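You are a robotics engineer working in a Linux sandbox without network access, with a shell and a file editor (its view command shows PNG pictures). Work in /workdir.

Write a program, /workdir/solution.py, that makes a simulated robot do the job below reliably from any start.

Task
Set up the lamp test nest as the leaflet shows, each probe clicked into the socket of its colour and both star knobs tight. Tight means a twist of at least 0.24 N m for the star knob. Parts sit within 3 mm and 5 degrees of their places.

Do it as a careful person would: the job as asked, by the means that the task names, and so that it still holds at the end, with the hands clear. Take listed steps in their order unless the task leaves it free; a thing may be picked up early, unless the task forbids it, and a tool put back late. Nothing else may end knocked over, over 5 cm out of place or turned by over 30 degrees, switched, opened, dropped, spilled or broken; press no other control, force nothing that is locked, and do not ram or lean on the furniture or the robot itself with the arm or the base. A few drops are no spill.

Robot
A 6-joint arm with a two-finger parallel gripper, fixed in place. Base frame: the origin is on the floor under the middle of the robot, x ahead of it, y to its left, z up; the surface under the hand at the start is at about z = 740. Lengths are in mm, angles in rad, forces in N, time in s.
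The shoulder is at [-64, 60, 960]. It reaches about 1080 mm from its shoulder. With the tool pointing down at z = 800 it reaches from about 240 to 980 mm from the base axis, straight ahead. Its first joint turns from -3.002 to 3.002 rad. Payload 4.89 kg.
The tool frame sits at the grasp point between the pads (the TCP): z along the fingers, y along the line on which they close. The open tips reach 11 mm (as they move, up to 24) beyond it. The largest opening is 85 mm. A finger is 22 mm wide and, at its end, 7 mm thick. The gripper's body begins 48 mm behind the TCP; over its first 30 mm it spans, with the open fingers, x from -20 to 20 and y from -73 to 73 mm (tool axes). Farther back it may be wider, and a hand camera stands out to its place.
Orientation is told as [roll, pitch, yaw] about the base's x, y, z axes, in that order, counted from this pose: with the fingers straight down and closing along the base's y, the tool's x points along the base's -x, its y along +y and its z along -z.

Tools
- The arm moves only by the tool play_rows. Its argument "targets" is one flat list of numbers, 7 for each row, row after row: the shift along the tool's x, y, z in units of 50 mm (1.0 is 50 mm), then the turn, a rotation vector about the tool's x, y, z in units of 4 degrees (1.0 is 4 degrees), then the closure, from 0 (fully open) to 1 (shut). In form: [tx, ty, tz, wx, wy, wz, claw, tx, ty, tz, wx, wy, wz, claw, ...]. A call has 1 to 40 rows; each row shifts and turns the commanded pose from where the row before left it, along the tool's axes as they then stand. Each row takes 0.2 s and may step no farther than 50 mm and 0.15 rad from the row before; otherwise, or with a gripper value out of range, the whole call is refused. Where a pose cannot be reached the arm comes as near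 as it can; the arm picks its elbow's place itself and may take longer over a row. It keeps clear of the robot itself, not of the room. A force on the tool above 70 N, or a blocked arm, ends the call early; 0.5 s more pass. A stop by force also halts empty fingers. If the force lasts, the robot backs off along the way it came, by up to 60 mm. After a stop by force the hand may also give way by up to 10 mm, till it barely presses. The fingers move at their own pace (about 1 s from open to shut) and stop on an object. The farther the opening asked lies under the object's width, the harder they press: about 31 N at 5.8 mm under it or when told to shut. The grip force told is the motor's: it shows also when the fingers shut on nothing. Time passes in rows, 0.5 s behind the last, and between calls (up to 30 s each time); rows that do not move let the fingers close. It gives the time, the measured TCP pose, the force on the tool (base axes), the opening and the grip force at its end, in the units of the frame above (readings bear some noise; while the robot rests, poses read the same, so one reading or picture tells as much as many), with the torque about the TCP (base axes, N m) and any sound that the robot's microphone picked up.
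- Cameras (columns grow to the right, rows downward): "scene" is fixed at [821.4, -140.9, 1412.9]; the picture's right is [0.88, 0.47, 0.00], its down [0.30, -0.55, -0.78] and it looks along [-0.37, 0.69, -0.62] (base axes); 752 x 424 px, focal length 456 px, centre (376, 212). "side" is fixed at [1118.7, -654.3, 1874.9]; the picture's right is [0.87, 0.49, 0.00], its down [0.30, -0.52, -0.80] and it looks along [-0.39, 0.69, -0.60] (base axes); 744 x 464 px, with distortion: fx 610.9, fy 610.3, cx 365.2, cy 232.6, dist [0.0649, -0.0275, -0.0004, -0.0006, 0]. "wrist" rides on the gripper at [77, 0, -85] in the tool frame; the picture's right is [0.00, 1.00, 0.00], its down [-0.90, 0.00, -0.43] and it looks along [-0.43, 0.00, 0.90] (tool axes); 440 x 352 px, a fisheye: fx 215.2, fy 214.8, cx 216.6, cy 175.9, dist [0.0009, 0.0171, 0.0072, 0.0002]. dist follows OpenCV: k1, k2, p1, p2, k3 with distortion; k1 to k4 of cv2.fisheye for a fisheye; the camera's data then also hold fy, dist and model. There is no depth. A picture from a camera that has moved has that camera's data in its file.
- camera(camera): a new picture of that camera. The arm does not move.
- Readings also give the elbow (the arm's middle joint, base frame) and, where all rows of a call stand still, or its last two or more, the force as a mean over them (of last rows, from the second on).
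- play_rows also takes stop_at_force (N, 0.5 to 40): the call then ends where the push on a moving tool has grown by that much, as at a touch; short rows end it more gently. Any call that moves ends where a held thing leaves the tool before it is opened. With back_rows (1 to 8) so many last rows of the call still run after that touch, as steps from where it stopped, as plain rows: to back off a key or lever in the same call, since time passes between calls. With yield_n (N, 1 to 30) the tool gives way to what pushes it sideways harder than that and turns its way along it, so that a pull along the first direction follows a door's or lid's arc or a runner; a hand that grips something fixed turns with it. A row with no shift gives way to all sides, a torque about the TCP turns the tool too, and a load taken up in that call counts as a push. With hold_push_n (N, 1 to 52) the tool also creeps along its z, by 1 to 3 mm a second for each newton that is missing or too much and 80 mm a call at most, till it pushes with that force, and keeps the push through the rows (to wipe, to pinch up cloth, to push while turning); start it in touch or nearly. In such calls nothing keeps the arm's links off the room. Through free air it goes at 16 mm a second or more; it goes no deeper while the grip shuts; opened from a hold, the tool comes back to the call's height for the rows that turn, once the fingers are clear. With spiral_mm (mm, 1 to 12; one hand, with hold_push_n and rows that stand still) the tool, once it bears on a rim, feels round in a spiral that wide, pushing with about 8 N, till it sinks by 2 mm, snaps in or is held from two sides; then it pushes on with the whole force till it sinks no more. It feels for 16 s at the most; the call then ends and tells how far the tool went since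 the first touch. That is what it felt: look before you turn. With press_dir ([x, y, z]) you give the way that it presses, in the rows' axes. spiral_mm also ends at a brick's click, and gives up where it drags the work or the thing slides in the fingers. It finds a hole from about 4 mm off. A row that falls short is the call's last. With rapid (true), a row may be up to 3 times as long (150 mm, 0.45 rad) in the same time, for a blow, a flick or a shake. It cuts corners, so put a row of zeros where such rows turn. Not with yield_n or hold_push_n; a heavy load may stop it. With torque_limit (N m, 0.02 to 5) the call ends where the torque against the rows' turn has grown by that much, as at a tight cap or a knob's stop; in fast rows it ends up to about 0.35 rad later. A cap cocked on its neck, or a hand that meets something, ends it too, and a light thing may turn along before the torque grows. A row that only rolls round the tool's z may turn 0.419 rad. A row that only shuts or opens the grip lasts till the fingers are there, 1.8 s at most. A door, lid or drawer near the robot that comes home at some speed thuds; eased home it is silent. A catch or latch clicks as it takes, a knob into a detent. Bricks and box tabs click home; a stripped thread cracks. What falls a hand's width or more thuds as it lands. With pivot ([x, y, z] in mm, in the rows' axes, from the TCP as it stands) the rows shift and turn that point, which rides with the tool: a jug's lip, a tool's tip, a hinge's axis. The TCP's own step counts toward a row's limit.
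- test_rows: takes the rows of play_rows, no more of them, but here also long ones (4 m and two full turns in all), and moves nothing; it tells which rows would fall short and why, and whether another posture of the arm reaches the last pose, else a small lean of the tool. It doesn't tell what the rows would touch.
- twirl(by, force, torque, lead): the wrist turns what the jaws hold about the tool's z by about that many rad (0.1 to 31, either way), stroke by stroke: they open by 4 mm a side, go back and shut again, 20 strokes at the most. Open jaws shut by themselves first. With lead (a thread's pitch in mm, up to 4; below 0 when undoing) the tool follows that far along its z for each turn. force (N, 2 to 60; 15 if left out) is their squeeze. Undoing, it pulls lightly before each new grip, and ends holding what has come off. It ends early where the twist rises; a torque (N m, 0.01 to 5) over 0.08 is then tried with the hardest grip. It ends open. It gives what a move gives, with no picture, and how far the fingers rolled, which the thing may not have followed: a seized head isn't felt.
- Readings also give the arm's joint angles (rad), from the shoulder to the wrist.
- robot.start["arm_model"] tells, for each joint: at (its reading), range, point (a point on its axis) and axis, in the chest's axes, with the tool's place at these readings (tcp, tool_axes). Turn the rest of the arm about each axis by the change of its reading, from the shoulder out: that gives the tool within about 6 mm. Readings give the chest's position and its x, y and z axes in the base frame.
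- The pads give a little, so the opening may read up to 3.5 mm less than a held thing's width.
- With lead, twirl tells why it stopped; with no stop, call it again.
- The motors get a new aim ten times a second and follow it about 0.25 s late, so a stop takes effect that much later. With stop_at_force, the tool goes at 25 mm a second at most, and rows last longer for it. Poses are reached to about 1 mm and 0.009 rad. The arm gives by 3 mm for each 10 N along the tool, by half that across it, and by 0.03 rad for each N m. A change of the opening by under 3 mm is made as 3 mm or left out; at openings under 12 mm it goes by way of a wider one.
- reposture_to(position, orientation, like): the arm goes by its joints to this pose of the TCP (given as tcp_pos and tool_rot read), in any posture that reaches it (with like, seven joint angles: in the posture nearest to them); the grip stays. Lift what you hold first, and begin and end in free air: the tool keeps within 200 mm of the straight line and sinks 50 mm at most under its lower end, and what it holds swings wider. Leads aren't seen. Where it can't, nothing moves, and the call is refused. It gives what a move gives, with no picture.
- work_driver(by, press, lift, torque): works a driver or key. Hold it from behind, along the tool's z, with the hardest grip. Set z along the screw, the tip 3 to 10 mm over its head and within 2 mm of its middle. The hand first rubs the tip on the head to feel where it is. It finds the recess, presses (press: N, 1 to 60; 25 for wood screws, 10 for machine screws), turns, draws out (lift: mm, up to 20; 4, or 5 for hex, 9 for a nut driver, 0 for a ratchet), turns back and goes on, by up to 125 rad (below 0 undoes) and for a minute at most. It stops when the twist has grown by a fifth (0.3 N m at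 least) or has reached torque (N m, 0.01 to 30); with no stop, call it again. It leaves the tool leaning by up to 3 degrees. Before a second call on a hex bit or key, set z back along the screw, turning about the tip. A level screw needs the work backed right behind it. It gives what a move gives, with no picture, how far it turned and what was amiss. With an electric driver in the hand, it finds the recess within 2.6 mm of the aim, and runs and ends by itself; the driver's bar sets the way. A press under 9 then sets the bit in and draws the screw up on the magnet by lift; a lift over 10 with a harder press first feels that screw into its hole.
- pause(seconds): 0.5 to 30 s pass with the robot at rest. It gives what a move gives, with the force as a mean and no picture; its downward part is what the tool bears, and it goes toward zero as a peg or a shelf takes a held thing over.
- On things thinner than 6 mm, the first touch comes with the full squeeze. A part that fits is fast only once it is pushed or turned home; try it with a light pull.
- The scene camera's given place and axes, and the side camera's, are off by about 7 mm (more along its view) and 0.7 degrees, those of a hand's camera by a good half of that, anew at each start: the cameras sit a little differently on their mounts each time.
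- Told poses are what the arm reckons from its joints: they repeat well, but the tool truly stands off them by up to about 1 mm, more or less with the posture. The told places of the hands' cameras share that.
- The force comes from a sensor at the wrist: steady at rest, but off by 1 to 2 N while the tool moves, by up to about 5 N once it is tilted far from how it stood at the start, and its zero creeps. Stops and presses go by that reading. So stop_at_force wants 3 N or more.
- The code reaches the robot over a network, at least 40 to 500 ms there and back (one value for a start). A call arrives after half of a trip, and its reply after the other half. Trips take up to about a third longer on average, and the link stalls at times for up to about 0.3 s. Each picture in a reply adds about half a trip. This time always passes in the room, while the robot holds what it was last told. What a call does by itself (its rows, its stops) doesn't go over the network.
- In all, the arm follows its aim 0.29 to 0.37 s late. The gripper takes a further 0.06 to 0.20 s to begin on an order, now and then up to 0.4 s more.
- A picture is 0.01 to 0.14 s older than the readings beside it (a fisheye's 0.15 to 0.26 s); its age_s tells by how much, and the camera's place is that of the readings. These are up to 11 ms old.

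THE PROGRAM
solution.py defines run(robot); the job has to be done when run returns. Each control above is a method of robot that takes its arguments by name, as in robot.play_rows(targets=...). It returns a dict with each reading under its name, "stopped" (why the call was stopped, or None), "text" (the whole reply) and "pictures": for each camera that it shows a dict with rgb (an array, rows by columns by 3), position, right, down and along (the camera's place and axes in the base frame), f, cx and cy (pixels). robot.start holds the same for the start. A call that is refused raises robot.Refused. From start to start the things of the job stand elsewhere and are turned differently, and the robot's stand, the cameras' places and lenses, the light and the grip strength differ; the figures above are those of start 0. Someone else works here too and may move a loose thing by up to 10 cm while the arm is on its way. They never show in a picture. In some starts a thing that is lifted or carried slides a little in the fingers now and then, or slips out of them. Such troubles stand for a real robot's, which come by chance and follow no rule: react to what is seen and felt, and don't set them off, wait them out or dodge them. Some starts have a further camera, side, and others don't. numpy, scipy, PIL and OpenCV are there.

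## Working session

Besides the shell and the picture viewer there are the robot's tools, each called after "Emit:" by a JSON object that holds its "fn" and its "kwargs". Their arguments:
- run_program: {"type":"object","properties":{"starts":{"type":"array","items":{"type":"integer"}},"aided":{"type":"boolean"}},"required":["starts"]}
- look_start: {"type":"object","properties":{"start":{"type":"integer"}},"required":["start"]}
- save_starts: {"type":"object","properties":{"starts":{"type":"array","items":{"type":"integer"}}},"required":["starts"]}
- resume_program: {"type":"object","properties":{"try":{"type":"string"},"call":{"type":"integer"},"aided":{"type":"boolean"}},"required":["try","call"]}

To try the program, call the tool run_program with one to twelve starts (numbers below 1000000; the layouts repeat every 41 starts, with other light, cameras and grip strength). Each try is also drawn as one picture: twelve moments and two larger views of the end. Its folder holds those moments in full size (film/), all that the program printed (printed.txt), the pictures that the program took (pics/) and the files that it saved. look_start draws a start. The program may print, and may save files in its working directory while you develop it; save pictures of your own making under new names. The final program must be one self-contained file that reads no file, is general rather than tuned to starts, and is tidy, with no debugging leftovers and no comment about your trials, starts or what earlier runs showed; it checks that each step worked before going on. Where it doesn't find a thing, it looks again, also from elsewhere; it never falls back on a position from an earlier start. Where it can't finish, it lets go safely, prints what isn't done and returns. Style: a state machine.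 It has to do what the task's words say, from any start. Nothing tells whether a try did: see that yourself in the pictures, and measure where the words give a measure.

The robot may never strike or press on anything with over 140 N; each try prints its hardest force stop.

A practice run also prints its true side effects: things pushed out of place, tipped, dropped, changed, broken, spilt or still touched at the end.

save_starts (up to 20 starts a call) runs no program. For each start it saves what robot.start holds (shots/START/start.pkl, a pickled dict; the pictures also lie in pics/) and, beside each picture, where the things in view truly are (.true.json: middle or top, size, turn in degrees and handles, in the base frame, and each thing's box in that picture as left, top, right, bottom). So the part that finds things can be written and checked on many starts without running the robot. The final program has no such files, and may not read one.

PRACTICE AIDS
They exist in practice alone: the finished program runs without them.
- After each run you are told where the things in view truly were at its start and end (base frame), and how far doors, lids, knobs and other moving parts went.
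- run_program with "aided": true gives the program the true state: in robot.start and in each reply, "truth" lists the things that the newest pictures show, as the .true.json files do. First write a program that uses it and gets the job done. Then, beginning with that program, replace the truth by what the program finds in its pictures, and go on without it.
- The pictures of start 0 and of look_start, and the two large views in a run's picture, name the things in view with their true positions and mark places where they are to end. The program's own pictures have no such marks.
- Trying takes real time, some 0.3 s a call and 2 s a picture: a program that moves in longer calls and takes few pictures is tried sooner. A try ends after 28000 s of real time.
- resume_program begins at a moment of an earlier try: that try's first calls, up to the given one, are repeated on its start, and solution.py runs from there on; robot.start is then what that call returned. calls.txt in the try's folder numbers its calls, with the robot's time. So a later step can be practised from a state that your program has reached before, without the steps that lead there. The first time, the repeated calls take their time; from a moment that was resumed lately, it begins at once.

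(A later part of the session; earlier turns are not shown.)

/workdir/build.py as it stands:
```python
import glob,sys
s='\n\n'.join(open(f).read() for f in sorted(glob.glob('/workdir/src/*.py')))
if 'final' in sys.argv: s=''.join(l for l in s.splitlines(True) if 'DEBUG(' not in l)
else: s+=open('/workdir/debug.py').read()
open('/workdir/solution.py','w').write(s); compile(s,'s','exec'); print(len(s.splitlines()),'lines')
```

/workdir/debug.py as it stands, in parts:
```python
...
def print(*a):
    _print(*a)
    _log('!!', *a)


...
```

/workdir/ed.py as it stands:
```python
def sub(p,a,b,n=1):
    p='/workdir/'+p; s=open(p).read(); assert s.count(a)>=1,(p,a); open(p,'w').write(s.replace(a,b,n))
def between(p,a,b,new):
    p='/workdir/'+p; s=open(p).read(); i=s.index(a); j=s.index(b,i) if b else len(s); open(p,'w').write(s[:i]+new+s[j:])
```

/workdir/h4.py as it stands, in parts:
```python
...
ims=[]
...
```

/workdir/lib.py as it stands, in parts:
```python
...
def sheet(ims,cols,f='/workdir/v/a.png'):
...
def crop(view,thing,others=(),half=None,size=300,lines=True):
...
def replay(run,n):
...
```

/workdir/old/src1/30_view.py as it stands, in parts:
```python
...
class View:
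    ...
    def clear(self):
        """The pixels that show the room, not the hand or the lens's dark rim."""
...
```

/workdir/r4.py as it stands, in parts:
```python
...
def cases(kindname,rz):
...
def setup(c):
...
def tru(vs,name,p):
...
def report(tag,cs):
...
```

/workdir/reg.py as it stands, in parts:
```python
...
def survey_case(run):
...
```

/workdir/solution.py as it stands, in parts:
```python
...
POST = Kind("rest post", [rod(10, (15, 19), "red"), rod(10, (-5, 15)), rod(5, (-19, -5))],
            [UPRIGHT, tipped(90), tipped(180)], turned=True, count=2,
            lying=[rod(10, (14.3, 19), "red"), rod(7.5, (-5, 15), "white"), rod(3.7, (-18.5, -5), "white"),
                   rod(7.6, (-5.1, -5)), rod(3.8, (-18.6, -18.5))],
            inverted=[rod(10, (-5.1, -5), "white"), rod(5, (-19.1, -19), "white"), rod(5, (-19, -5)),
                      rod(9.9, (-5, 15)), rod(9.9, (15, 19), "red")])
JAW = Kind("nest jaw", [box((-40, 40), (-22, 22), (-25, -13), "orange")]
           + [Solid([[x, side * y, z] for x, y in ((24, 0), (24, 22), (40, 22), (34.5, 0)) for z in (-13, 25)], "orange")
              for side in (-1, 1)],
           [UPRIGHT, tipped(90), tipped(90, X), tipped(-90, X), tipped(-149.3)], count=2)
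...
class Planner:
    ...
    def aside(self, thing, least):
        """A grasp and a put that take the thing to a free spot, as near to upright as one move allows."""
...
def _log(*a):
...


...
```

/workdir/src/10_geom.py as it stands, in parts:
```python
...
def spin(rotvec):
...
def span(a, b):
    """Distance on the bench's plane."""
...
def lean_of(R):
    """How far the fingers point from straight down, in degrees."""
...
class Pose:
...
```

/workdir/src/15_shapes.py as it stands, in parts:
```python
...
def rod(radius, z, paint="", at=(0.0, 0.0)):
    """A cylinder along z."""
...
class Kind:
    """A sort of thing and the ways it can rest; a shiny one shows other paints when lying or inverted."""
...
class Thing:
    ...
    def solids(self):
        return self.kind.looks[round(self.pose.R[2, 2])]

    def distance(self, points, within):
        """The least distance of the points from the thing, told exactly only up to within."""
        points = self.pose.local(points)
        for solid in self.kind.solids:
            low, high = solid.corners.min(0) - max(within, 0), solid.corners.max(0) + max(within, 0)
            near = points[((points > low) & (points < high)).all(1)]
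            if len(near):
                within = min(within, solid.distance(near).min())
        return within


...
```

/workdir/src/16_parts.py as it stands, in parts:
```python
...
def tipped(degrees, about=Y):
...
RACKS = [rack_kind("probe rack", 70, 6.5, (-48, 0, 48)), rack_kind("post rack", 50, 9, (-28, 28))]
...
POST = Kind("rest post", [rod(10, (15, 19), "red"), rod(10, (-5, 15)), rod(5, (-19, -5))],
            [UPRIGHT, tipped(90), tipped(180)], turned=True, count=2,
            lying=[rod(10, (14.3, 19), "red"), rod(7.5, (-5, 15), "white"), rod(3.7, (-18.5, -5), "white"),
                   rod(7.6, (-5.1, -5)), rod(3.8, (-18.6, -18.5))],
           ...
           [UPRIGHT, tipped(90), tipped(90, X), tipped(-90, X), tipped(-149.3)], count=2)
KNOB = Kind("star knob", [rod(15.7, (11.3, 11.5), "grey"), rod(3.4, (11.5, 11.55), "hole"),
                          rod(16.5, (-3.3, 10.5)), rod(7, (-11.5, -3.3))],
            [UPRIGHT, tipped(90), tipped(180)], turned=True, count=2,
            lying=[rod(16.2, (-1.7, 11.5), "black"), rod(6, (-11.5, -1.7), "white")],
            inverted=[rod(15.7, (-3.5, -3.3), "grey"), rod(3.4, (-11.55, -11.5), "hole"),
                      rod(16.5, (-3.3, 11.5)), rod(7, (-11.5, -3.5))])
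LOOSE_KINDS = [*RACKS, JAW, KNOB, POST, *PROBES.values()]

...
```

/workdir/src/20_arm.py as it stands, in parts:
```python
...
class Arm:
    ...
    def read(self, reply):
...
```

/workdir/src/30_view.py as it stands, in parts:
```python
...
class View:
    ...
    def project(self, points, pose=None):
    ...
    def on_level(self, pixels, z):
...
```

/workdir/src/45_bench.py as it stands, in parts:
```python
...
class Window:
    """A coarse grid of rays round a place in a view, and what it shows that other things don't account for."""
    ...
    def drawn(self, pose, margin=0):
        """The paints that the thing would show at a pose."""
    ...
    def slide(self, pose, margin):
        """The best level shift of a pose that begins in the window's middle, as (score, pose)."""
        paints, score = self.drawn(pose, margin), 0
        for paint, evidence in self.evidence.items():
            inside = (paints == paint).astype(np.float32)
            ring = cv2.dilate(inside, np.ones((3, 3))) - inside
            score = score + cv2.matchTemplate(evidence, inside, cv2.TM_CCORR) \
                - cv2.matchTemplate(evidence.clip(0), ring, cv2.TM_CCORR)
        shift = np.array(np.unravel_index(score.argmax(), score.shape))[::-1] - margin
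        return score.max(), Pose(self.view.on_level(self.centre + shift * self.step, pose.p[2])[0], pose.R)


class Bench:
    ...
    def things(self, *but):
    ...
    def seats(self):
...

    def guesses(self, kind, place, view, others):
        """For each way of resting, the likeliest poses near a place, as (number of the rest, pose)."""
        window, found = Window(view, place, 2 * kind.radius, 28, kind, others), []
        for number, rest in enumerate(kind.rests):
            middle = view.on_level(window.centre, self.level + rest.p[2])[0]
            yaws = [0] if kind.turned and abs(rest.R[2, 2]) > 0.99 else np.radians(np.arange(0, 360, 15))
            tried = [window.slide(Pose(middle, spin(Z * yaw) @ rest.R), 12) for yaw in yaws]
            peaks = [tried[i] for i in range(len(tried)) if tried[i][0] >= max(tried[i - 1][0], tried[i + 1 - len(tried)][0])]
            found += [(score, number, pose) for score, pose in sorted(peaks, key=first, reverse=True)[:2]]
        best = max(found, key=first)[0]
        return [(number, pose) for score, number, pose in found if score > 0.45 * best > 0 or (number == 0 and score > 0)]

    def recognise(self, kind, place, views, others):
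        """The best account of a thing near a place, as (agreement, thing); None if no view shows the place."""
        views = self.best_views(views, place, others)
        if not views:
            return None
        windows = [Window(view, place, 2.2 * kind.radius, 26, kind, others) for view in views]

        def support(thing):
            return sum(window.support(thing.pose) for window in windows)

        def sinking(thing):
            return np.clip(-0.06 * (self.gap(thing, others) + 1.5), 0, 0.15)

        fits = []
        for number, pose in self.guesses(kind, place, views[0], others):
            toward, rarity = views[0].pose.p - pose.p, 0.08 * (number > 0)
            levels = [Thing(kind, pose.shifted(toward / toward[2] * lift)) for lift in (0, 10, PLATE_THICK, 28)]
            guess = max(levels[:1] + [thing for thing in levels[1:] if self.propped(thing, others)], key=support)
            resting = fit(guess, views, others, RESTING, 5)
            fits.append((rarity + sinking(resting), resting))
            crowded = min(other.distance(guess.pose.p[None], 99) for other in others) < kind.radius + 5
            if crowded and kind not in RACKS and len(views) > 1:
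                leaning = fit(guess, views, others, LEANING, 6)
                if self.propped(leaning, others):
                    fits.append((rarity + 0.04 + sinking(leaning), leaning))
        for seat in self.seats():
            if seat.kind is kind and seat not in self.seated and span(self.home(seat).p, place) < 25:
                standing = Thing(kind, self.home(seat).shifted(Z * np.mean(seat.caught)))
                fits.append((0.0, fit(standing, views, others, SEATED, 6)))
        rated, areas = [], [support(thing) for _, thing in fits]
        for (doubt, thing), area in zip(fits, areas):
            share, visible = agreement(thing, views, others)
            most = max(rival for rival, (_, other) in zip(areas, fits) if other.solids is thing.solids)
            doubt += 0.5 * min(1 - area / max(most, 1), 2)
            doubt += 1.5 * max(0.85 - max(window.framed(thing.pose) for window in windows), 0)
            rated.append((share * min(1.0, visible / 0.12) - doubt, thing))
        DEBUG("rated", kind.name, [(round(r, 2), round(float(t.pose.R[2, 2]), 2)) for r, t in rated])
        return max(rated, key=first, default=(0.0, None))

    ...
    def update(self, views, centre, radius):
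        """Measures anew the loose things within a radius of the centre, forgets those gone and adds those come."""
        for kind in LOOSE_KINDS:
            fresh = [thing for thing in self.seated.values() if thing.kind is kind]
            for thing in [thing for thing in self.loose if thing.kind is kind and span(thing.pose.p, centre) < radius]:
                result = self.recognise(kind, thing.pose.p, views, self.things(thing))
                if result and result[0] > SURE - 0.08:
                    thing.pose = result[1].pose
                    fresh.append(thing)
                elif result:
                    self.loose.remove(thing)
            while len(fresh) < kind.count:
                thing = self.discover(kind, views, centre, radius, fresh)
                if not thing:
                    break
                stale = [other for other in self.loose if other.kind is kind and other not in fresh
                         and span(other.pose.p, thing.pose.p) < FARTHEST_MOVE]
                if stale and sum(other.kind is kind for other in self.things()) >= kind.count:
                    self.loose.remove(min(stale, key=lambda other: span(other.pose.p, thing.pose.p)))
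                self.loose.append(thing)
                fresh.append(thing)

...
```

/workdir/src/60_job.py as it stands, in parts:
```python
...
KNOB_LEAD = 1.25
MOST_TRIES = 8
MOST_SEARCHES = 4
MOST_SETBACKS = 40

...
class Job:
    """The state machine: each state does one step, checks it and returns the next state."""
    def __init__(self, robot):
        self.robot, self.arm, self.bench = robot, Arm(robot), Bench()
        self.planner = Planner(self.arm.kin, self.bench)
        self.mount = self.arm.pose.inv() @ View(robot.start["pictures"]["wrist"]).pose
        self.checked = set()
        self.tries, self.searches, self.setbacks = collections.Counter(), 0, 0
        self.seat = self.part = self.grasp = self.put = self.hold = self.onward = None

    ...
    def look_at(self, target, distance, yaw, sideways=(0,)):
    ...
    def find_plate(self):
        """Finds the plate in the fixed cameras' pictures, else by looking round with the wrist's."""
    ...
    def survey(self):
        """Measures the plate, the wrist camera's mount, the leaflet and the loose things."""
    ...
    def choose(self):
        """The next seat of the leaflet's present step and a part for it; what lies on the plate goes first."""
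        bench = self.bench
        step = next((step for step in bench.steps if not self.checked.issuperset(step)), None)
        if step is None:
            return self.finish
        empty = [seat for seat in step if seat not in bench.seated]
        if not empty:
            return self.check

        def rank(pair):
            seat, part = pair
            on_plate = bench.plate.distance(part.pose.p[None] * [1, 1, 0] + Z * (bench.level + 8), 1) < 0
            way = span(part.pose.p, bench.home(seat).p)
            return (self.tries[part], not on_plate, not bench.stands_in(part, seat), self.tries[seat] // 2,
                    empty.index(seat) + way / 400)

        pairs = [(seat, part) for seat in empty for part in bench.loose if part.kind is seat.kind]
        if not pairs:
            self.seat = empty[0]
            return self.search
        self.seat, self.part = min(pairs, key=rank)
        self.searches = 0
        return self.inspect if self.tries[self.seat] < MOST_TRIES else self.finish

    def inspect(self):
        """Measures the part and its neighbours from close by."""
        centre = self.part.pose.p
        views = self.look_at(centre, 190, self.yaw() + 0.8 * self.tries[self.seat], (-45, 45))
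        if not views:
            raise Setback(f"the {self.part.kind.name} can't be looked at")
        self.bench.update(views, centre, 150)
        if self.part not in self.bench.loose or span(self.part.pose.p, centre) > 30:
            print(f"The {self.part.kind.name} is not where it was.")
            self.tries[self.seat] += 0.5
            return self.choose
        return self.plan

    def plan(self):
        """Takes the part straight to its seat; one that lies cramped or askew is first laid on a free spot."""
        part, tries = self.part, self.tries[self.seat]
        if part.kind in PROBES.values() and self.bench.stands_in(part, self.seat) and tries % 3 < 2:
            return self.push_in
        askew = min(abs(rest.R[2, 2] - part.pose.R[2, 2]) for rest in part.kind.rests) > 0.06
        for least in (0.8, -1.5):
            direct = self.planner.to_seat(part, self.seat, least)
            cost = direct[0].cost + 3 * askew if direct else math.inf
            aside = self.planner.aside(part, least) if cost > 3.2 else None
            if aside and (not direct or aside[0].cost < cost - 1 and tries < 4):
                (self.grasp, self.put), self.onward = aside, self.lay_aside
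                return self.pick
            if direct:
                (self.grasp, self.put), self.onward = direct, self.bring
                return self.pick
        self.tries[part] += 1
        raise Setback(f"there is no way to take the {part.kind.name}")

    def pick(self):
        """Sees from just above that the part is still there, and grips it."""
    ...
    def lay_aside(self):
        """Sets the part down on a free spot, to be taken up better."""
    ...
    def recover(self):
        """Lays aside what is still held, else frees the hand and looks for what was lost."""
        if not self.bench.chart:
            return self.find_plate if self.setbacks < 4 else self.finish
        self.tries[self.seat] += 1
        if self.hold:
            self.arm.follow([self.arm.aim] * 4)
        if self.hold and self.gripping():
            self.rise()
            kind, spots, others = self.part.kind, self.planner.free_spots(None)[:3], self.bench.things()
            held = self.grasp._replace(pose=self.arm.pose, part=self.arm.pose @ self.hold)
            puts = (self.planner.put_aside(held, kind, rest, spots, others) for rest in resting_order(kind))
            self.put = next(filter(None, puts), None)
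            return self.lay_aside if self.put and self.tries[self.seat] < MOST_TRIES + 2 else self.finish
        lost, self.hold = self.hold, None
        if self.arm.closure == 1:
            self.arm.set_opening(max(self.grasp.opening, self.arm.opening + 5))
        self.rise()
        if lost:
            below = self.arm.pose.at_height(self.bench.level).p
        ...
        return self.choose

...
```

View /workdir/v/a.png

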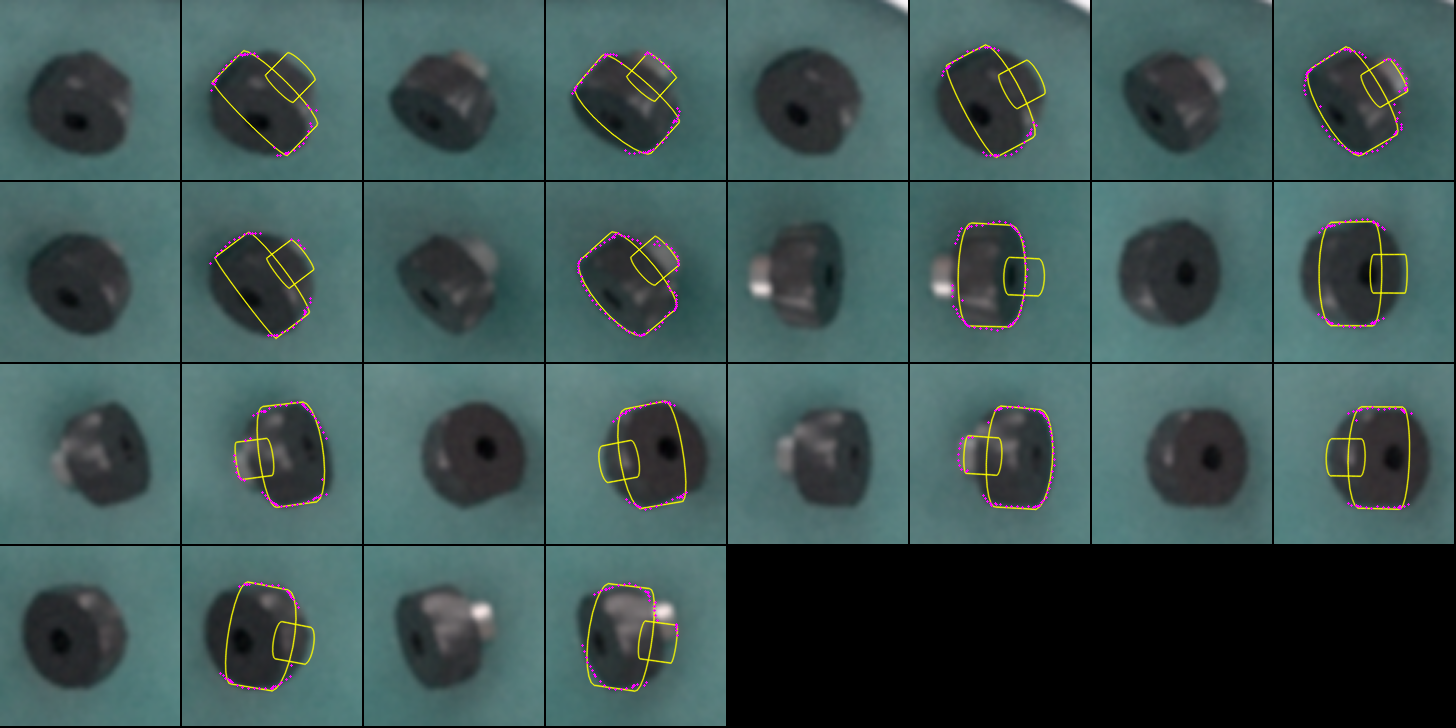

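```bash
cd /workdir; python3 - <<'E'
from ed import *
sub('src/15_shapes.py','''        return self.kind.looks[round(self.pose.R[2, 2])]
''','''        return self.kind.looks[int(self.pose.R[2, 2] / 0.85)]
''')
sub('src/16_parts.py','''            [UPRIGHT, tipped(90), tipped(180)], turned=True, count=2,
            lying=[rod(16.2, (-1.7, 11.5), "black"), rod(6, (-11.5, -1.7), "white")],''','''            [UPRIGHT, tipped(52), tipped(90), tipped(180)], turned=True, count=2,
            lying=[rod(16.2, (-1.7, 11.5), "black"), rod(6, (-11.5, -1.7), "white"), rod(3.4, (11.5, 11.55), "hole")],''')
E
cat > r3.py <<'E'
from r4 import *
import lib
run='022_start1103'
ims=[]
def DEBUG(w,*a):
    if w=='rated': print('    ',[(float(x),y) for x,y in sorted(a[1],reverse=True)[:4]])
lib.DEBUG=DEBUG
print(KNOB.rests[1].p)
for n in (84,92,95,98,120,128,131,158,109,106):
    v,b,h=replay(run,n); v0=replay(run,n-1)[0]; vs=[v0,v]
    t=min([t for t in b.loose if t.kind is KNOB],key=lambda t:np.linalg.norm((v.project(t.pose.p)[0]+v0.project(t.pose.p)[0])/2-[216,140]))
    x=tru(vs,'star knob',t.pose.p)
    r=b.recognise(KNOB,t.pose.p,vs,b.things(t)); print(n,x and (x['tilt'],x['centre']-r[1].pose.p),r[0],180-lean_of(r[1].pose.R))
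    for w in vs: ims+=[crop(w,r[1],size=180,lines=False),crop(w,r[1],size=180)]
sheet(ims,8)
lib.DEBUG=lambda *a:0
report('lying',cases('star knob',0)); report('inv',cases('star knob',-1))
E
export OMP_NUM_THREADS=1 OPENBLAS_NUM_THREADS=1; python3 r3.py
```

```text
[ 0.    0.   15.03]
     [(0.52, 0.62), (0.32, 0.62), (0.11, -0.0), (0.07, 0.0)]
84 (50, array([-5.55, -3.51, -1.48])) 0.5173151709239129 51.952477122967025
     [(0.73, 0.61), (0.46, 0.62), (0.15, -0.0), (0.1, 0.0)]
92 (50, array([ 0.45, -0.53, -1.35])) 0.7278693739807837 52.08179888216567
     [(0.66, 0.61), (0.22, 0.62), (0.2, -0.0), (0.13, 0.0)]
95 (54, array([ 0.27,  0.5 , -1.3 ])) 0.6610730418833292 52.32349865214991
     [(0.71, 0.61), (0.37, 0.62), (0.27, -0.0), (0.1, 0.0)]
98 (54, array([ 0.31, -0.18, -1.41])) 0.7066622878153451 52.47910027907484
     [(0.69, 0.61), (0.31, 0.62), (0.15, -0.0)]
120 (50, array([ 0.13,  0.46, -1.09])) 0.6940742440914107 52.10508640966921
     [(0.68, 0.62), (0.46, 0.62), (0.33, 1.0), (0.18, -0.0)]
128 (50, array([ 0.13,  0.29, -1.11])) 0.6769590928042666 52.025216779658564
     [(0.71, 0.62), (0.41, 0.62), (0.09, 0.0)]
131 (50, array([-0.34, -0.52, -1.31])) 0.7058926696089248 51.95853226548414
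     [(0.67, 0.61), (0.45, 0.61), (-0.06, 0.0), (-0.12, -0.0)]
158 (52, array([ 0.56,  0.41, -1.41])) 0.6716616483088224 52.26300381950571
     [(0.7, -0.0), (0.34, 0.0), (0.3, 1.0), (0.04, 0.61)]
109 (90, array([-0.57, -0.55, -1.06])) 0.7023910952888778 90.22110673119622
     [(0.78, -1.0), (0.51, 1.0), (0.38, 0.62), (0.38, 0.62)]
106 None 0.7760214387296857 179.97793366082684
lying n 45 rating min/10/50 [0.65 0.68 0.7 ] err 50/max [0.64 1.64] tilt err 50/max [0.06 0.22] dz [-1.42  0.13  2.08] tilts [np.float64(90.0)]
inv n 9 rating min/10/50 [0.7  0.7  0.74] err 50/max [0.75 1.17] tilt err 50/max [  0.03 179.98] dz [0.52 0.74 1.88] tilts [np.float64(180.0)]
```

View /workdir/v/a.png

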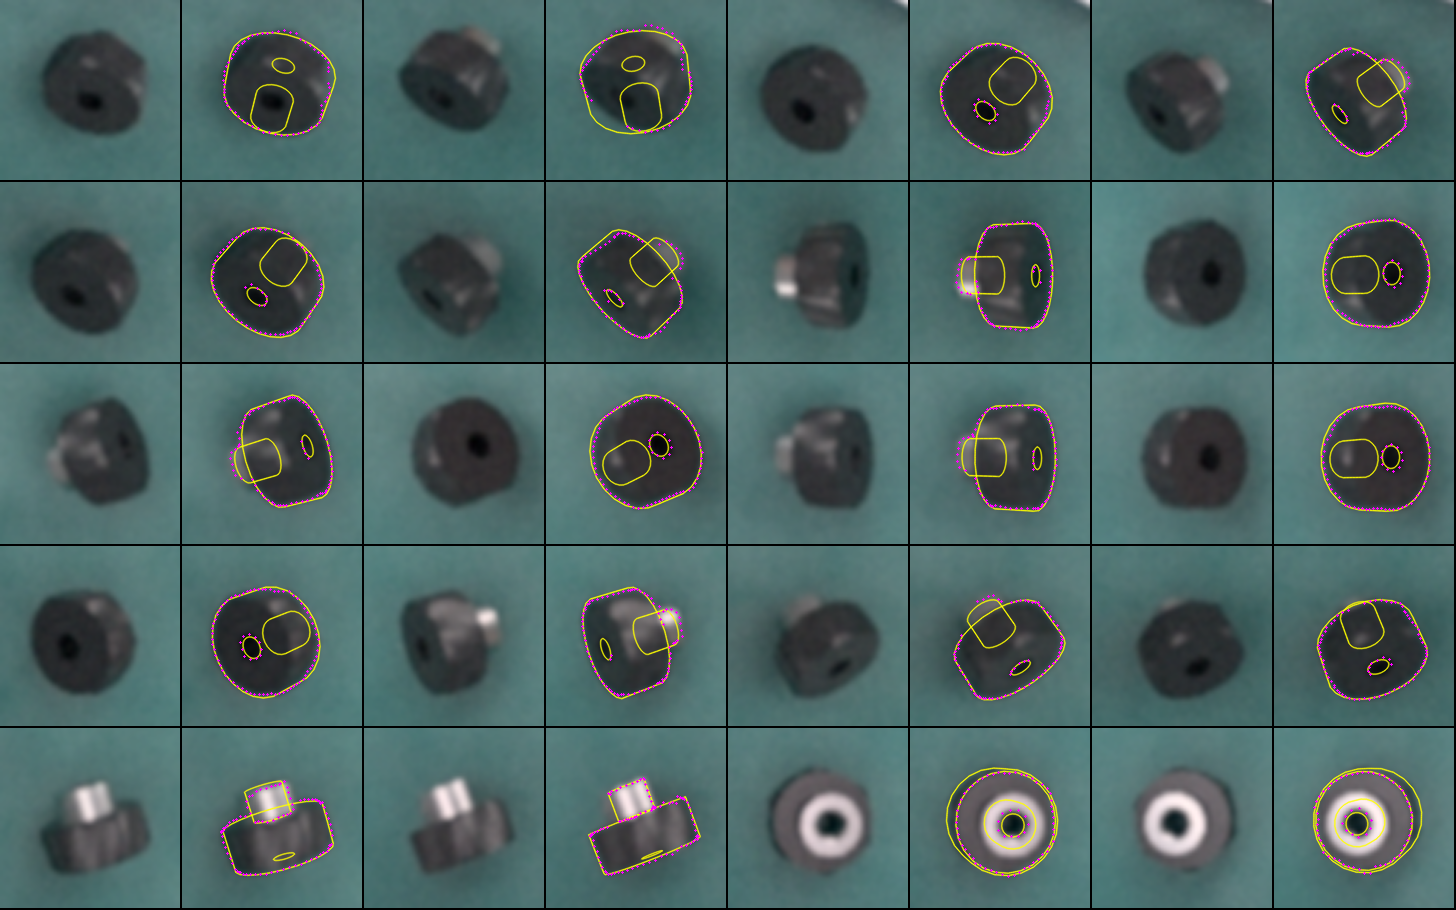

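```bash
cd /workdir; python3 - <<'E'
from ed import *
s=open('src/16_parts.py').read()
a=s.index('KNOB = Kind'); b=s.index('LOOSE_KINDS')
s=s[:a]+'''KNOB = Kind("star knob", [rod(15.7, (11.3, 11.5), "grey"), rod(3.4, (11.5, 11.55), "hole"),
                          rod(16.5, (-1.7, 10.5)), rod(8, (-11.5, -1.7))],
            [UPRIGHT, tipped(52), tipped(90), tipped(180)], turned=True, count=2,
            lying=[rod(16.2, (-1.7, 11.5), "black"), rod(6.5, (-11.5, -1.7), "white"), rod(3.4, (11.5, 11.55), "hole")],
            inverted=[rod(15.7, (-2.7, -2.5), "grey"), rod(8, (-11.5, -11.4), "white"), rod(3.8, (-11.55, -11.5), "hole"),
                      rod(16.5, (-2.5, 11.5)), rod(7.9, (-11.4, -2.7))])
'''+s[b:]
open('src/16_parts.py','w').write(s)
s=open('src/45_bench.py').read()
a=s.index('    def guesses('); b=s.index('    def recognise(')
s=s[:a]+'''    def guesses(self, kind, place, views, others):
        """For each way of resting, the likeliest poses near a place in each view, as (number of the rest, pose, eye)."""
        guesses = []
        for view in views:
            window, found = Window(view, place, 2 * kind.radius, 28, kind, others), []
            for number, rest in enumerate(kind.rests):
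                middle = view.on_level(window.centre, self.level + rest.p[2])[0]
                yaws = [0] if kind.turned and abs(rest.R[2, 2]) > 0.99 else np.radians(np.arange(0, 360, 15))
                tried = [window.slide(Pose(middle, spin(Z * yaw) @ rest.R), 12) for yaw in yaws]
                scores = np.array([score for score, _ in tried])
                peaks = [tried[i] for i in np.flatnonzero(scores >= np.maximum(np.roll(scores, 1), np.roll(scores, -1)))]
                found += [(score, number, pose) for score, pose in sorted(peaks, key=first, reverse=True)[:2]]
            best = max(found, key=first)[0]
            for score, number, pose in found:
                known = any(span(pose.p, old.p) < 4 and np.trace(pose.R.T @ old.R) > 2.85 for _, old, _ in guesses)
                if not known and (score > 0.45 * best > 0 or (number == 0 and score > 0)):
                    guesses.append((number, pose, view.pose.p))
        return guesses

'''+s[b:]
s=s.replace('''        for number, pose in self.guesses(kind, place, views[0], others):
            toward, rarity = views[0].pose.p - pose.p, 0.08 * (number > 0)
''','''        for number, pose, eye in self.guesses(kind, place, views[:2], others):
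            toward, rarity = eye - pose.p, 0.08 * (number > 0)
''')
open('src/45_bench.py','w').write(s)
sub('src/60_job.py','''        askew = min(abs(rest.R[2, 2] - part.pose.R[2, 2]) for rest in part.kind.rests) > 0.06
''','''        rests = part.kind.rests[:1] if part.kind is KNOB else part.kind.rests
        askew = min(abs(rest.R[2, 2] - part.pose.R[2, 2]) for rest in rests) > 0.06
''')
E
export OMP_NUM_THREADS=1 OPENBLAS_NUM_THREADS=1; time python3 r3.py; python3 reg.py 1063 start2 1046 1048 1031 1029
```

```text
[ 0.    0.   14.05]
     [(0.68, 0.62), (0.49, 0.62), (0.31, 0.62), (0.06, -0.0)]
84 (50, array([ 0.05, -0.42, -0.5 ])) 0.6809234234684481 51.963266607256315
     [(0.73, 0.62), (0.49, 0.62), (0.35, 0.62), (0.13, -0.0)]
92 (50, array([ 0.4 , -0.58, -0.66])) 0.7332556693675483 52.00100914047927
     [(0.69, 0.61), (0.44, 0.61), (0.24, 0.62), (0.18, -0.0)]
95 (54, array([ 0.21,  0.31, -0.53])) 0.6906250173448165 52.250551044070505
     [(0.72, 0.61), (0.34, 0.62), (0.28, 0.62), (0.25, -0.0)]
98 (54, array([ 0.38, -0.19, -0.58])) 0.7180747790381737 52.339725689060415
     [(0.72, 0.62), (0.33, 0.62), (0.24, 0.62), (0.12, -0.0)]
120 (50, array([ 0.09,  0.55, -0.38])) 0.721372406867045 52.038533596803504
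     [(0.71, 0.62), (0.47, 0.62), (0.33, 1.0), (0.28, 0.62)]
128 (50, array([ 0.02,  0.3 , -0.38])) 0.7134645613213745 51.96538296087982
     [(0.73, 0.62), (0.4, 0.62), (0.39, 0.62), (0.21, -0.0)]
131 (50, array([-0.35, -0.42, -0.6 ])) 0.7287876429282582 51.94302606215436
     [(0.68, 0.61), (0.68, 0.61), (0.46, 0.61), (0.12, -0.0)]
158 (52, array([ 0.51,  0.32, -0.64])) 0.6781256551495455 52.19503154129406
     [(0.72, -0.0), (0.33, 0.0), (0.3, 1.0), (0.07, 0.62)]
109 (90, array([-0.57, -0.57, -1.13])) 0.7162552519424636 90.19369873541964
     [(0.63, -1.0), (0.51, 1.0), (0.5, 1.0), (0.44, 0.62)]
106 None 0.6281796517246383 179.97327743064167
lying n 45 rating min/10/50 [0.66 0.68 0.71] err 50/max [0.64 1.63] tilt err 50/max [0.07 0.24] dz [-1.39  0.06  2.09] tilts [np.float64(90.0)]
inv n 9 rating min/10/50 [0.56 0.58 0.63] err 50/max [0.75 1.21] tilt err 50/max [  0.09 179.98] dz [0.42 0.83 2.08] tilts [np.float64(180.0)]
016_start2 27s bad [] missing []
016_start24 32s bad [] missing []
016_start27 28s bad [] missing []
019_start1029 27s bad [] missing []
019_start1031 26s bad [] missing []
019_start24 31s bad [] missing []
020_start1046 30s bad [] missing []
020_start1048 29s bad [] missing []
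021_start1063 35s bad ['green probe:13'] missing []
real	0m25.958s
user	0m42.538s
sys	0m0.179s
```

```bash
cd /workdir; cat > r3.py <<'E'
from r4 import *
import lib
ims=[]
def DEBUG(w,*a):
    if w=='rated': print('    ',[(float(x),y) for x,y in sorted(a[1],reverse=True)[:4]])
lib.DEBUG=DEBUG
for c in cases('star knob',-1)[:12]:
    b,vs,t=setup(c); r=b.recognise(t.kind,t.pose.p,vs,b.things(t))
    ims+=[crop(vs[0],r[1],size=180),crop(vs[1],r[1],size=180)]
sheet(ims,8)
lib.DEBUG=lambda *a:0
import cProfile,pstats
b,vs,truth=survey_case('020_start1046')
cProfile.run('b.update(vs,b.plate.pose.p,750)','/tmp/p'); pstats.Stats('/tmp/p').sort_stats('cumtime').print_stats(22)
E
export OMP_NUM_THREADS=1 OPENBLAS_NUM_THREADS=1; python3 r3.py | cut -c1-150
```

```text
     [(0.57, -1.0), (0.53, 1.0), (0.36, 0.62), (0.34, 0.61)]
     [(0.61, -1.0), (0.45, 1.0), (0.44, 1.0), (0.37, 0.62)]
     [(0.68, 1.0), (0.68, 1.0), (0.64, -1.0), (0.53, 0.62)]
     [(0.64, -1.0), (0.54, 1.0), (0.42, 0.62), (0.26, 0.62)]
     [(0.65, -1.0), (0.55, 1.0), (0.42, 0.62), (0.42, 0.61)]
     [(0.74, 1.0), (0.64, -1.0), (0.54, 0.62), (0.5, 0.62)]
     [(0.58, -1.0), (0.52, 1.0), (0.47, 1.0), (0.37, 0.61)]
     [(0.63, -1.0), (0.52, 1.0), (0.5, 1.0), (0.37, 0.61)]
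     [(0.78, 1.0), (0.59, -1.0), (0.52, 0.62), (0.35, 0.62)]
     [(0.56, -1.0), (0.51, 1.0), (0.38, 0.61), (0.34, 0.62)]
     [(0.62, -1.0), (0.47, 1.0), (0.47, 1.0), (0.36, 0.61)]
     [(0.72, 1.0), (0.58, -1.0), (0.44, 0.62), (0.33, 0.62)]
Tue Dec 29 16:52:39 2026    /tmp/p

         15675790 function calls (15671871 primitive calls) in 38.122 seconds

   Ordered by: cumulative time
   List reduced from 283 to 22 due to restriction <22>

   ncalls  tottime  percall  cumtime  percall filename:lineno(function)
        1    0.000    0.000   38.122   38.122 {built-in method builtins.exec}
        1    0.000    0.000   38.122   38.122 <string>:1(<module>)
        1    0.000    0.000   38.122   38.122 /workdir/src/45_bench.py:211(update)
       11    0.004    0.000   38.122    3.466 /workdir/src/45_bench.py:233(discover)
       75    0.028    0.000   37.252    0.497 /workdir/src/45_bench.py:144(recognise)
      349    0.090    0.000   18.166    0.052 /workdir/src/35_fit.py:70(fit)
       75    0.080    0.001   13.378    0.178 /workdir/src/45_bench.py:125(guesses)
     6084    0.624    0.000   13.371    0.002 /workdir/src/35_fit.py:6(__init__)
     5448    0.278    0.000   12.737    0.002 /workdir/src/45_bench.py:46(slide)
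    30336    9.786    0.000    9.786    0.000 {matchTemplate}
    15344    1.694    0.000    7.433    0.000 /workdir/src/15_shapes.py:84(cast)
     1745    0.197    0.000    6.491    0.004 /workdir/src/35_fit.py:60(adjust)
    36645    0.143    0.000    6.000    0.000 /workdir/src/35_fit.py:79(<lambda>)
     6084    0.681    0.000    5.283    0.001 /workdir/src/35_fit.py:25(outline)
   123907    4.038    0.000    4.938    0.000 /workdir/src/15_shapes.py:14(entry)
   106680    0.254    0.000    3.111    0.000 /workdir/src/35_fit.py:56(misses)
    20796    0.344    0.000    3.100    0.000 /workdir/src/30_view.py:99(rim)
   112109    0.406    0.000    2.971    0.000 /workdir/src/35_fit.py:72(moved)
   117022    2.061    0.000    2.657    0.000 /workdir/src/30_view.py:71(project)
     7460    0.051    0.000    2.593    0.000 /workdir/src/45_bench.py:28(drawn)
    10111    0.969    0.000    2.566    0.000 /workdir/src/35_fit.py:41(edges)
      346    0.008    0.000    2.132    0.006 /workdir/src/35_fit.py:84(agreement)
```

View /workdir/v/a.png

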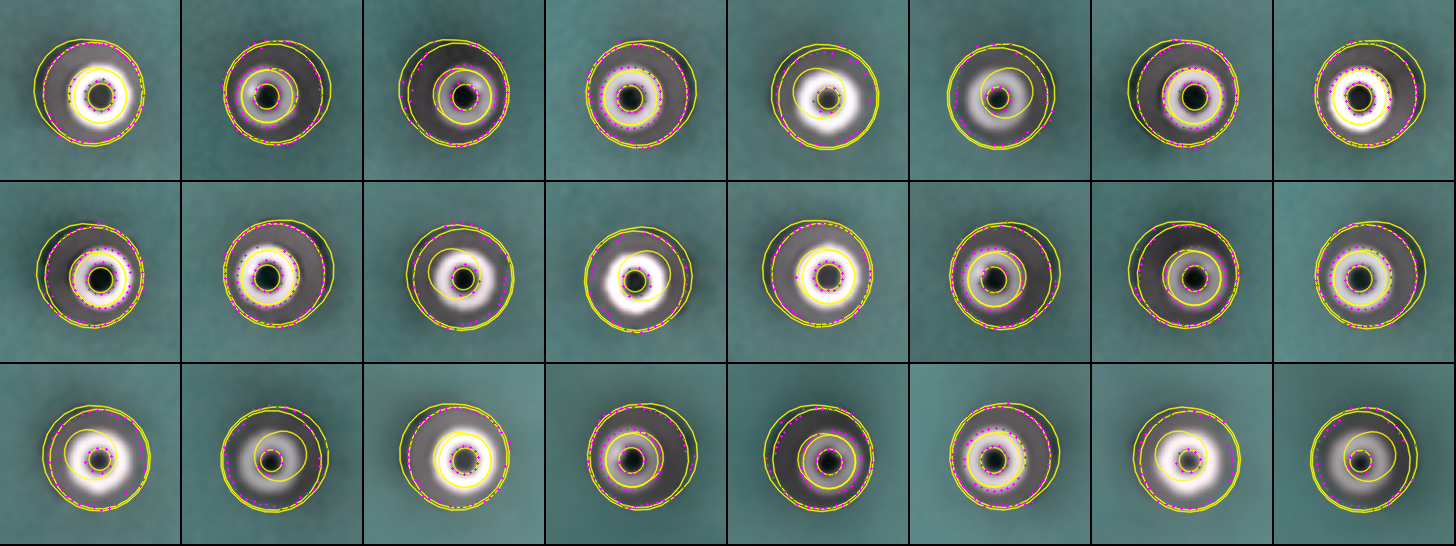

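```bash
cd /workdir; python3 - <<'E'
from ed import *
sub('src/16_parts.py','''rod(8, (-11.5, -11.4), "white"), rod(3.8, (-11.55, -11.5), "hole"),
                      rod(16.5, (-2.5, 11.5)), rod(7.9, (-11.4, -2.7))])''','''rod(8.8, (-11.5, -11.4), "white"), rod(4, (-11.55, -11.5), "hole"),
                      rod(16.5, (-2.5, 11.5)), rod(8, (-11.4, -2.7))])''')
sub('src/45_bench.py','''        paints, score = self.drawn(pose, margin), 0
        for paint, evidence in self.evidence.items():
            inside = (paints == paint).astype(np.float32)
''','''        paints, score = self.drawn(pose, margin), np.zeros((2 * margin + 1,) * 2)
        for paint in sorted(set(paints.flat) - {""}):
            inside, evidence = (paints == paint).astype(np.float32), self.evidence[paint]
''')
sub('src/45_bench.py','''if other.solids is thing.solids)''','''if other.on_side() == thing.on_side())''')
sub('src/15_shapes.py','''    def distance(self, points, within):
''','''    def on_side(self):
        """Whether it shows the look that it has when lying."""
        return self.solids is self.kind.looks[0]

    def distance(self, points, within):
''')
sub('src/45_bench.py','''        for number, pose, eye in self.guesses(kind, place, views[:2], others):''','''        for number, pose, eye in self.guesses(kind, place, views[:2 if thorough else 1], others):''')
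sub('src/45_bench.py','''        fits = []
        for number''','''        fits, thorough = [], len(views) < 4 and kind not in RACKS
        for number''')
E
sed -i '/cProfile/d; /survey_case/d' r3.py; export OMP_NUM_THREADS=1 OPENBLAS_NUM_THREADS=1; python3 r3.py;  python3 reg.py 1063 start2 1046 1048 1031 1029
```

```text
     [(0.65, -1.0), (0.36, 0.62), (0.34, 0.61), (0.33, 0.61)]
     [(0.76, -1.0), (0.37, 0.62), (0.33, 0.62), (0.32, 0.62)]
     [(0.71, -1.0), (0.53, 0.62), (0.39, 0.62), (0.33, 1.0)]
     [(0.75, -1.0), (0.42, 0.62), (0.26, 0.62), (0.22, 0.62)]
     [(0.76, -1.0), (0.42, 0.62), (0.42, 0.61), (0.22, 0.62)]
     [(0.72, -1.0), (0.54, 0.62), (0.5, 0.62), (0.45, 0.62)]
     [(0.65, -1.0), (0.37, 0.61), (0.33, 0.62), (0.23, 0.61)]
     [(0.76, -1.0), (0.37, 0.61), (0.27, 0.62), (0.26, 1.0)]
     [(0.64, -1.0), (0.54, 0.62), (0.47, 1.0), (0.36, 0.62)]
     [(0.62, -1.0), (0.38, 0.61), (0.34, 0.62), (0.21, 1.0)]
     [(0.76, -1.0), (0.37, 0.61), (0.29, 0.62), (0.24, 1.0)]
     [(0.63, -1.0), (0.44, 0.62), (0.41, 1.0), (0.33, 0.62)]
016_start2 22s bad [] missing []
016_start24 21s bad [] missing []
016_start27 21s bad [] missing []
019_start1029 18s bad [] missing []
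019_start1031 19s bad [] missing []
019_start24 19s bad [] missing []
020_start1046 23s bad [] missing []
020_start1048 21s bad [] missing []
021_start1063 23s bad ['green probe:13'] missing []
```

```bash
cd /workdir; sed -n 204,262p runs/022_start1068/log.txt | grep -v "truth\|short" | cut -c1-190; grep -n "rated\|PICK" runs/022_start1068/log.txt | sed -n '/^2[0-3]/p' | head -0; python3 h4.py 022_start1068:47 022_start1068:48 2>&1 | tail -1
```

```text
BRING rest post t=319 cpu=31 wall=299 
     r 322.3 [579.8, 454.9, 870.3] F [0.5, -0.1, -0.3] M [0.01, 0.07, -0.02] o 0.0 26.1 stopped in row 12: the held thing left the tool; the commanded pose is {}
!! Setback in bring: the arm was stopped on its way: stopped in row 12: the held thing left the tool; the commanded pose is now the measured one
RECOVER rest post t=322 cpu=31 wall=302 
      rated #41 probe rack [(0.87, 1.0), (0.87, 1.0)]
      rated #41 nest jaw [(0.79, 1.0), (0.27, 1.0), (0.22, 0.0), (0.21, -0.86)]
      rated #41 rest post [(0.93, 1.0), (0.57, -0.0)]
      rated #41 rest post [(0.48, 0.07), (0.44, 0.0)]
   found rest post [np.float64(0.48)]
CHOOSE rest post t=331 cpu=32 wall=307 
INSPECT rest post t=331 cpu=32 wall=307 
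      rated #43 probe rack [(0.86, 1.0), (0.86, 1.0)]
      rated #43 star knob [(-1.09, -1.0)]
      rated #43 rest post [(0.42, 1.0), (-0.19, 0.0)]
      rated #43 rest post [(0.39, 0.0)]
PLAN rest post t=337 cpu=32 wall=312 
!! Setback in plan: there is no way to take the rest post
RECOVER rest post t=337 cpu=43 wall=326 
CHOOSE rest post t=349 cpu=43 wall=331 
INSPECT rest post t=349 cpu=43 wall=331 
      rated #45 probe rack [(0.74, 1.0), (0.74, 1.0)]
      rated #45 rest post [(0.96, 1.0)]
      rated #45 rest post [(0.8, 0.0), (0.77, 0.06), (0.26, 1.0)]
PLAN rest post t=356 cpu=44 wall=336 
PICK rest post t=356 cpu=44 wall=336 at [591.  661.1 759.4] tilt 0 | grasp c0.5 lean 0 o34 w20 | put c0.2 lean 0 o34 bring
   fit pick rest post #46 d=[0.3 0.9 0. ] rot=[-0.  -0.   0.2] agree 0.97 vis 1.00
BRING rest post t=370 cpu=44 wall=343 
   fit hand rest post #47 d=[-0.1  0.4 -0.3] rot=[-0.  -0.8 -0. ] agree 0.93 vis 0.98
   fit hand rest post #48 d=[-0.   0.2  0.1] rot=[ 0.  -0.4  0. ] agree 0.88 vis 0.95
DRIVE_HOME rest post t=378 cpu=44 wall=351 
     r 379.8 [656.5, 371.0, 799.5] F [-3.5, -1.5, 11.4] M [0.05, -0.05, 0.0] o 19.9 34.1  {}
   pressed 0.3
NOTE_SEATED rest post t=386 cpu=44 wall=356 
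CHOOSE rest post t=386 cpu=44 wall=356 
INSPECT rest post t=386 cpu=44 wall=356 
      rated #50 probe rack [(0.76, 1.0), (0.76, 1.0)]
      rated #50 rest post [(0.63, -0.0), (0.62, 0.03)]
PLAN rest post t=392 cpu=44 wall=360 
PICK rest post t=392 cpu=46 wall=363 at [564.5 545.9 766.3] tilt 90 | grasp c2.7 lean 45 o34 w20 | put c2.7 lean 45 o34 bring
   fit pick rest post #51 d=[ 0.3  0.4 -0. ] rot=[0.  0.  1.7] agree 0.74 vis 0.35
BRING rest post t=404 cpu=47 wall=369 
   fit hand rest post #52 d=[-0.1  0.1  0.1] rot=[ 2.7 -4.9 -0. ] agree 0.79 vis 1.00
     r 413.9 [568.9, 436.5, 806.8] F [2.0, -0.2, 0.5] M [0.13, -0.03, 0.06] o 19.6 34.0 stopped in row 8: the force on the tool changed by as much as was aske {}
   fit hand rest post #53 d=[0. 0. 0.] rot=[ 0.2 -0.5 -0. ] agree 0.79 vis 1.00
     r 417.9 [568.6, 435.8, 794.3] F [0.7, -1.1, 1.7] M [0.16, -0.02, 0.12] o 19.6 34.8 stopped in row 5: it sank and bears again, or is held from two sides;  {'the tool went since the first
   fit hand rest post #54 d=[ 0.  -0.   0.1] rot=[ 0.4 -0.8 -0. ] agree 0.83 vis 1.00
DRIVE_HOME rest post t=418 cpu=47 wall=383 
     r 419.8 [568.4, 435.7, 794.0] F [-0.8, -1.4, 10.8] M [0.18, -0.24, 0.09] o 19.6 33.6  {}
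```

```bash
cd /workdir; python3 - <<'E'
from ed import *
sub('src/45_bench.py','''        fits, thorough = [], len(views) < 4 and kind not in RACKS
''','''        fits = []
''')
sub('src/45_bench.py','views[:2 if thorough else 1]','views[:1 if kind in RACKS else 2]')
sub('src/60_job.py','MOST_TRIES = 8\nMOST_SEARCHES = 4\nMOST_SETBACKS = 40','MOST_TRIES = 16\nMOST_ASIDES = 4\nMOST_SEARCHES = 4\nMOST_SETBACKS = 60')
sub('src/60_job.py','self.tries, self.searches, self.setbacks = collections.Counter(), 0, 0','self.tries, self.asides = collections.Counter(), collections.Counter()\n        self.searches = self.setbacks = 0')
sub('src/60_job.py','aside[0].cost < cost - 1 and tries < 4','aside[0].cost < cost - 1 and self.asides[part] < MOST_ASIDES')
sub('src/60_job.py','''        self.tries[self.seat] += 0.5
        return self.inspect
''','''        self.asides[self.part] += 1
        self.tries[self.seat] += 0.5
        return self.inspect
''')
sub('src/60_job.py','''        return self.inspect if self.tries[self.seat] < MOST_TRIES else self.finish
''','''        return self.inspect
''')
sub('src/60_job.py','''        centre = self.part.pose.p
        views = self.look_at(centre, 190''','''        if self.tries[self.seat] > MOST_TRIES:
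            return self.finish
        centre = self.part.pose.p
        views = self.look_at(centre, 190''')
sub('src/60_job.py','self.put and self.tries[self.seat] < MOST_TRIES + 2','self.put and self.tries[self.seat] < MOST_TRIES + 3')
E
cat > e4.py <<'E'


def scramble(j, chains):
    """Development only: lays parts down in their rare poses."""
    global resting_order
    normal = resting_order
    todo = [([t for t in j.bench.loose if t.kind is kind] + [None] * 2)[index] for kind, index, rests in chains]
    for part, (kind, index, rests) in zip(todo, chains):
        if part is None: continue
        j.part = part; j.seat = next(s for s in j.bench.seats() if s.kind is kind)
        try:
            for rest in rests:
                j.tries.clear()
                if j.inspect() != j.plan: break
                resting_order = lambda k: [rest]
                pair = j.planner.aside(j.part, 0.8)
                resting_order = normal
                if not pair: _log('!! no pair', kind.name); break
                (j.grasp, j.put), j.onward = pair, j.lay_aside
                DEBUG('state', 'pick', j)
                j.pick(); j.lay_aside()
        except Setback as e:
            resting_order = normal
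            _log('!! scramble', e); j.recover()
    j.tries.clear(); j.asides.clear()


def run(robot):
    j = Job(robot); j.find_plate(); j.survey()
    k = int(robot.start["tcp_pos"][0] * 10) % 2
    scramble(j, [(KNOB, 0, [KNOB.rests[1 + k]]), (KNOB, 1, [KNOB.rests[2], KNOB.rests[3]]), (POST, 0, [POST.rests[1], POST.rests[2]]),
                 (JAW, 0, [JAW.rests[2 + k]]), (JAW, 1, [JAW.rest(tipped(-100)) if k else JAW.rests[1]])])
    _log('!! scrambled', [(t.kind.name, round(t.pose.R[2, 2], 1)) for t in j.bench.loose])
    j.bench.loose = []
    j.find_plate = j.survey
    j.run()
E
python3 build.py; cp solution.py old/dev20.py; cat e4.py >> solution.py; grep -n "def gripping" -A3 src/60_job.py
```

```text
1801 lines
91:    def gripping(self):
92-        return max(self.grasp.grip.width - 4, 2) < self.arm.opening < self.grasp.grip.width + 3
93-
94-    def sight_hold(self):
```

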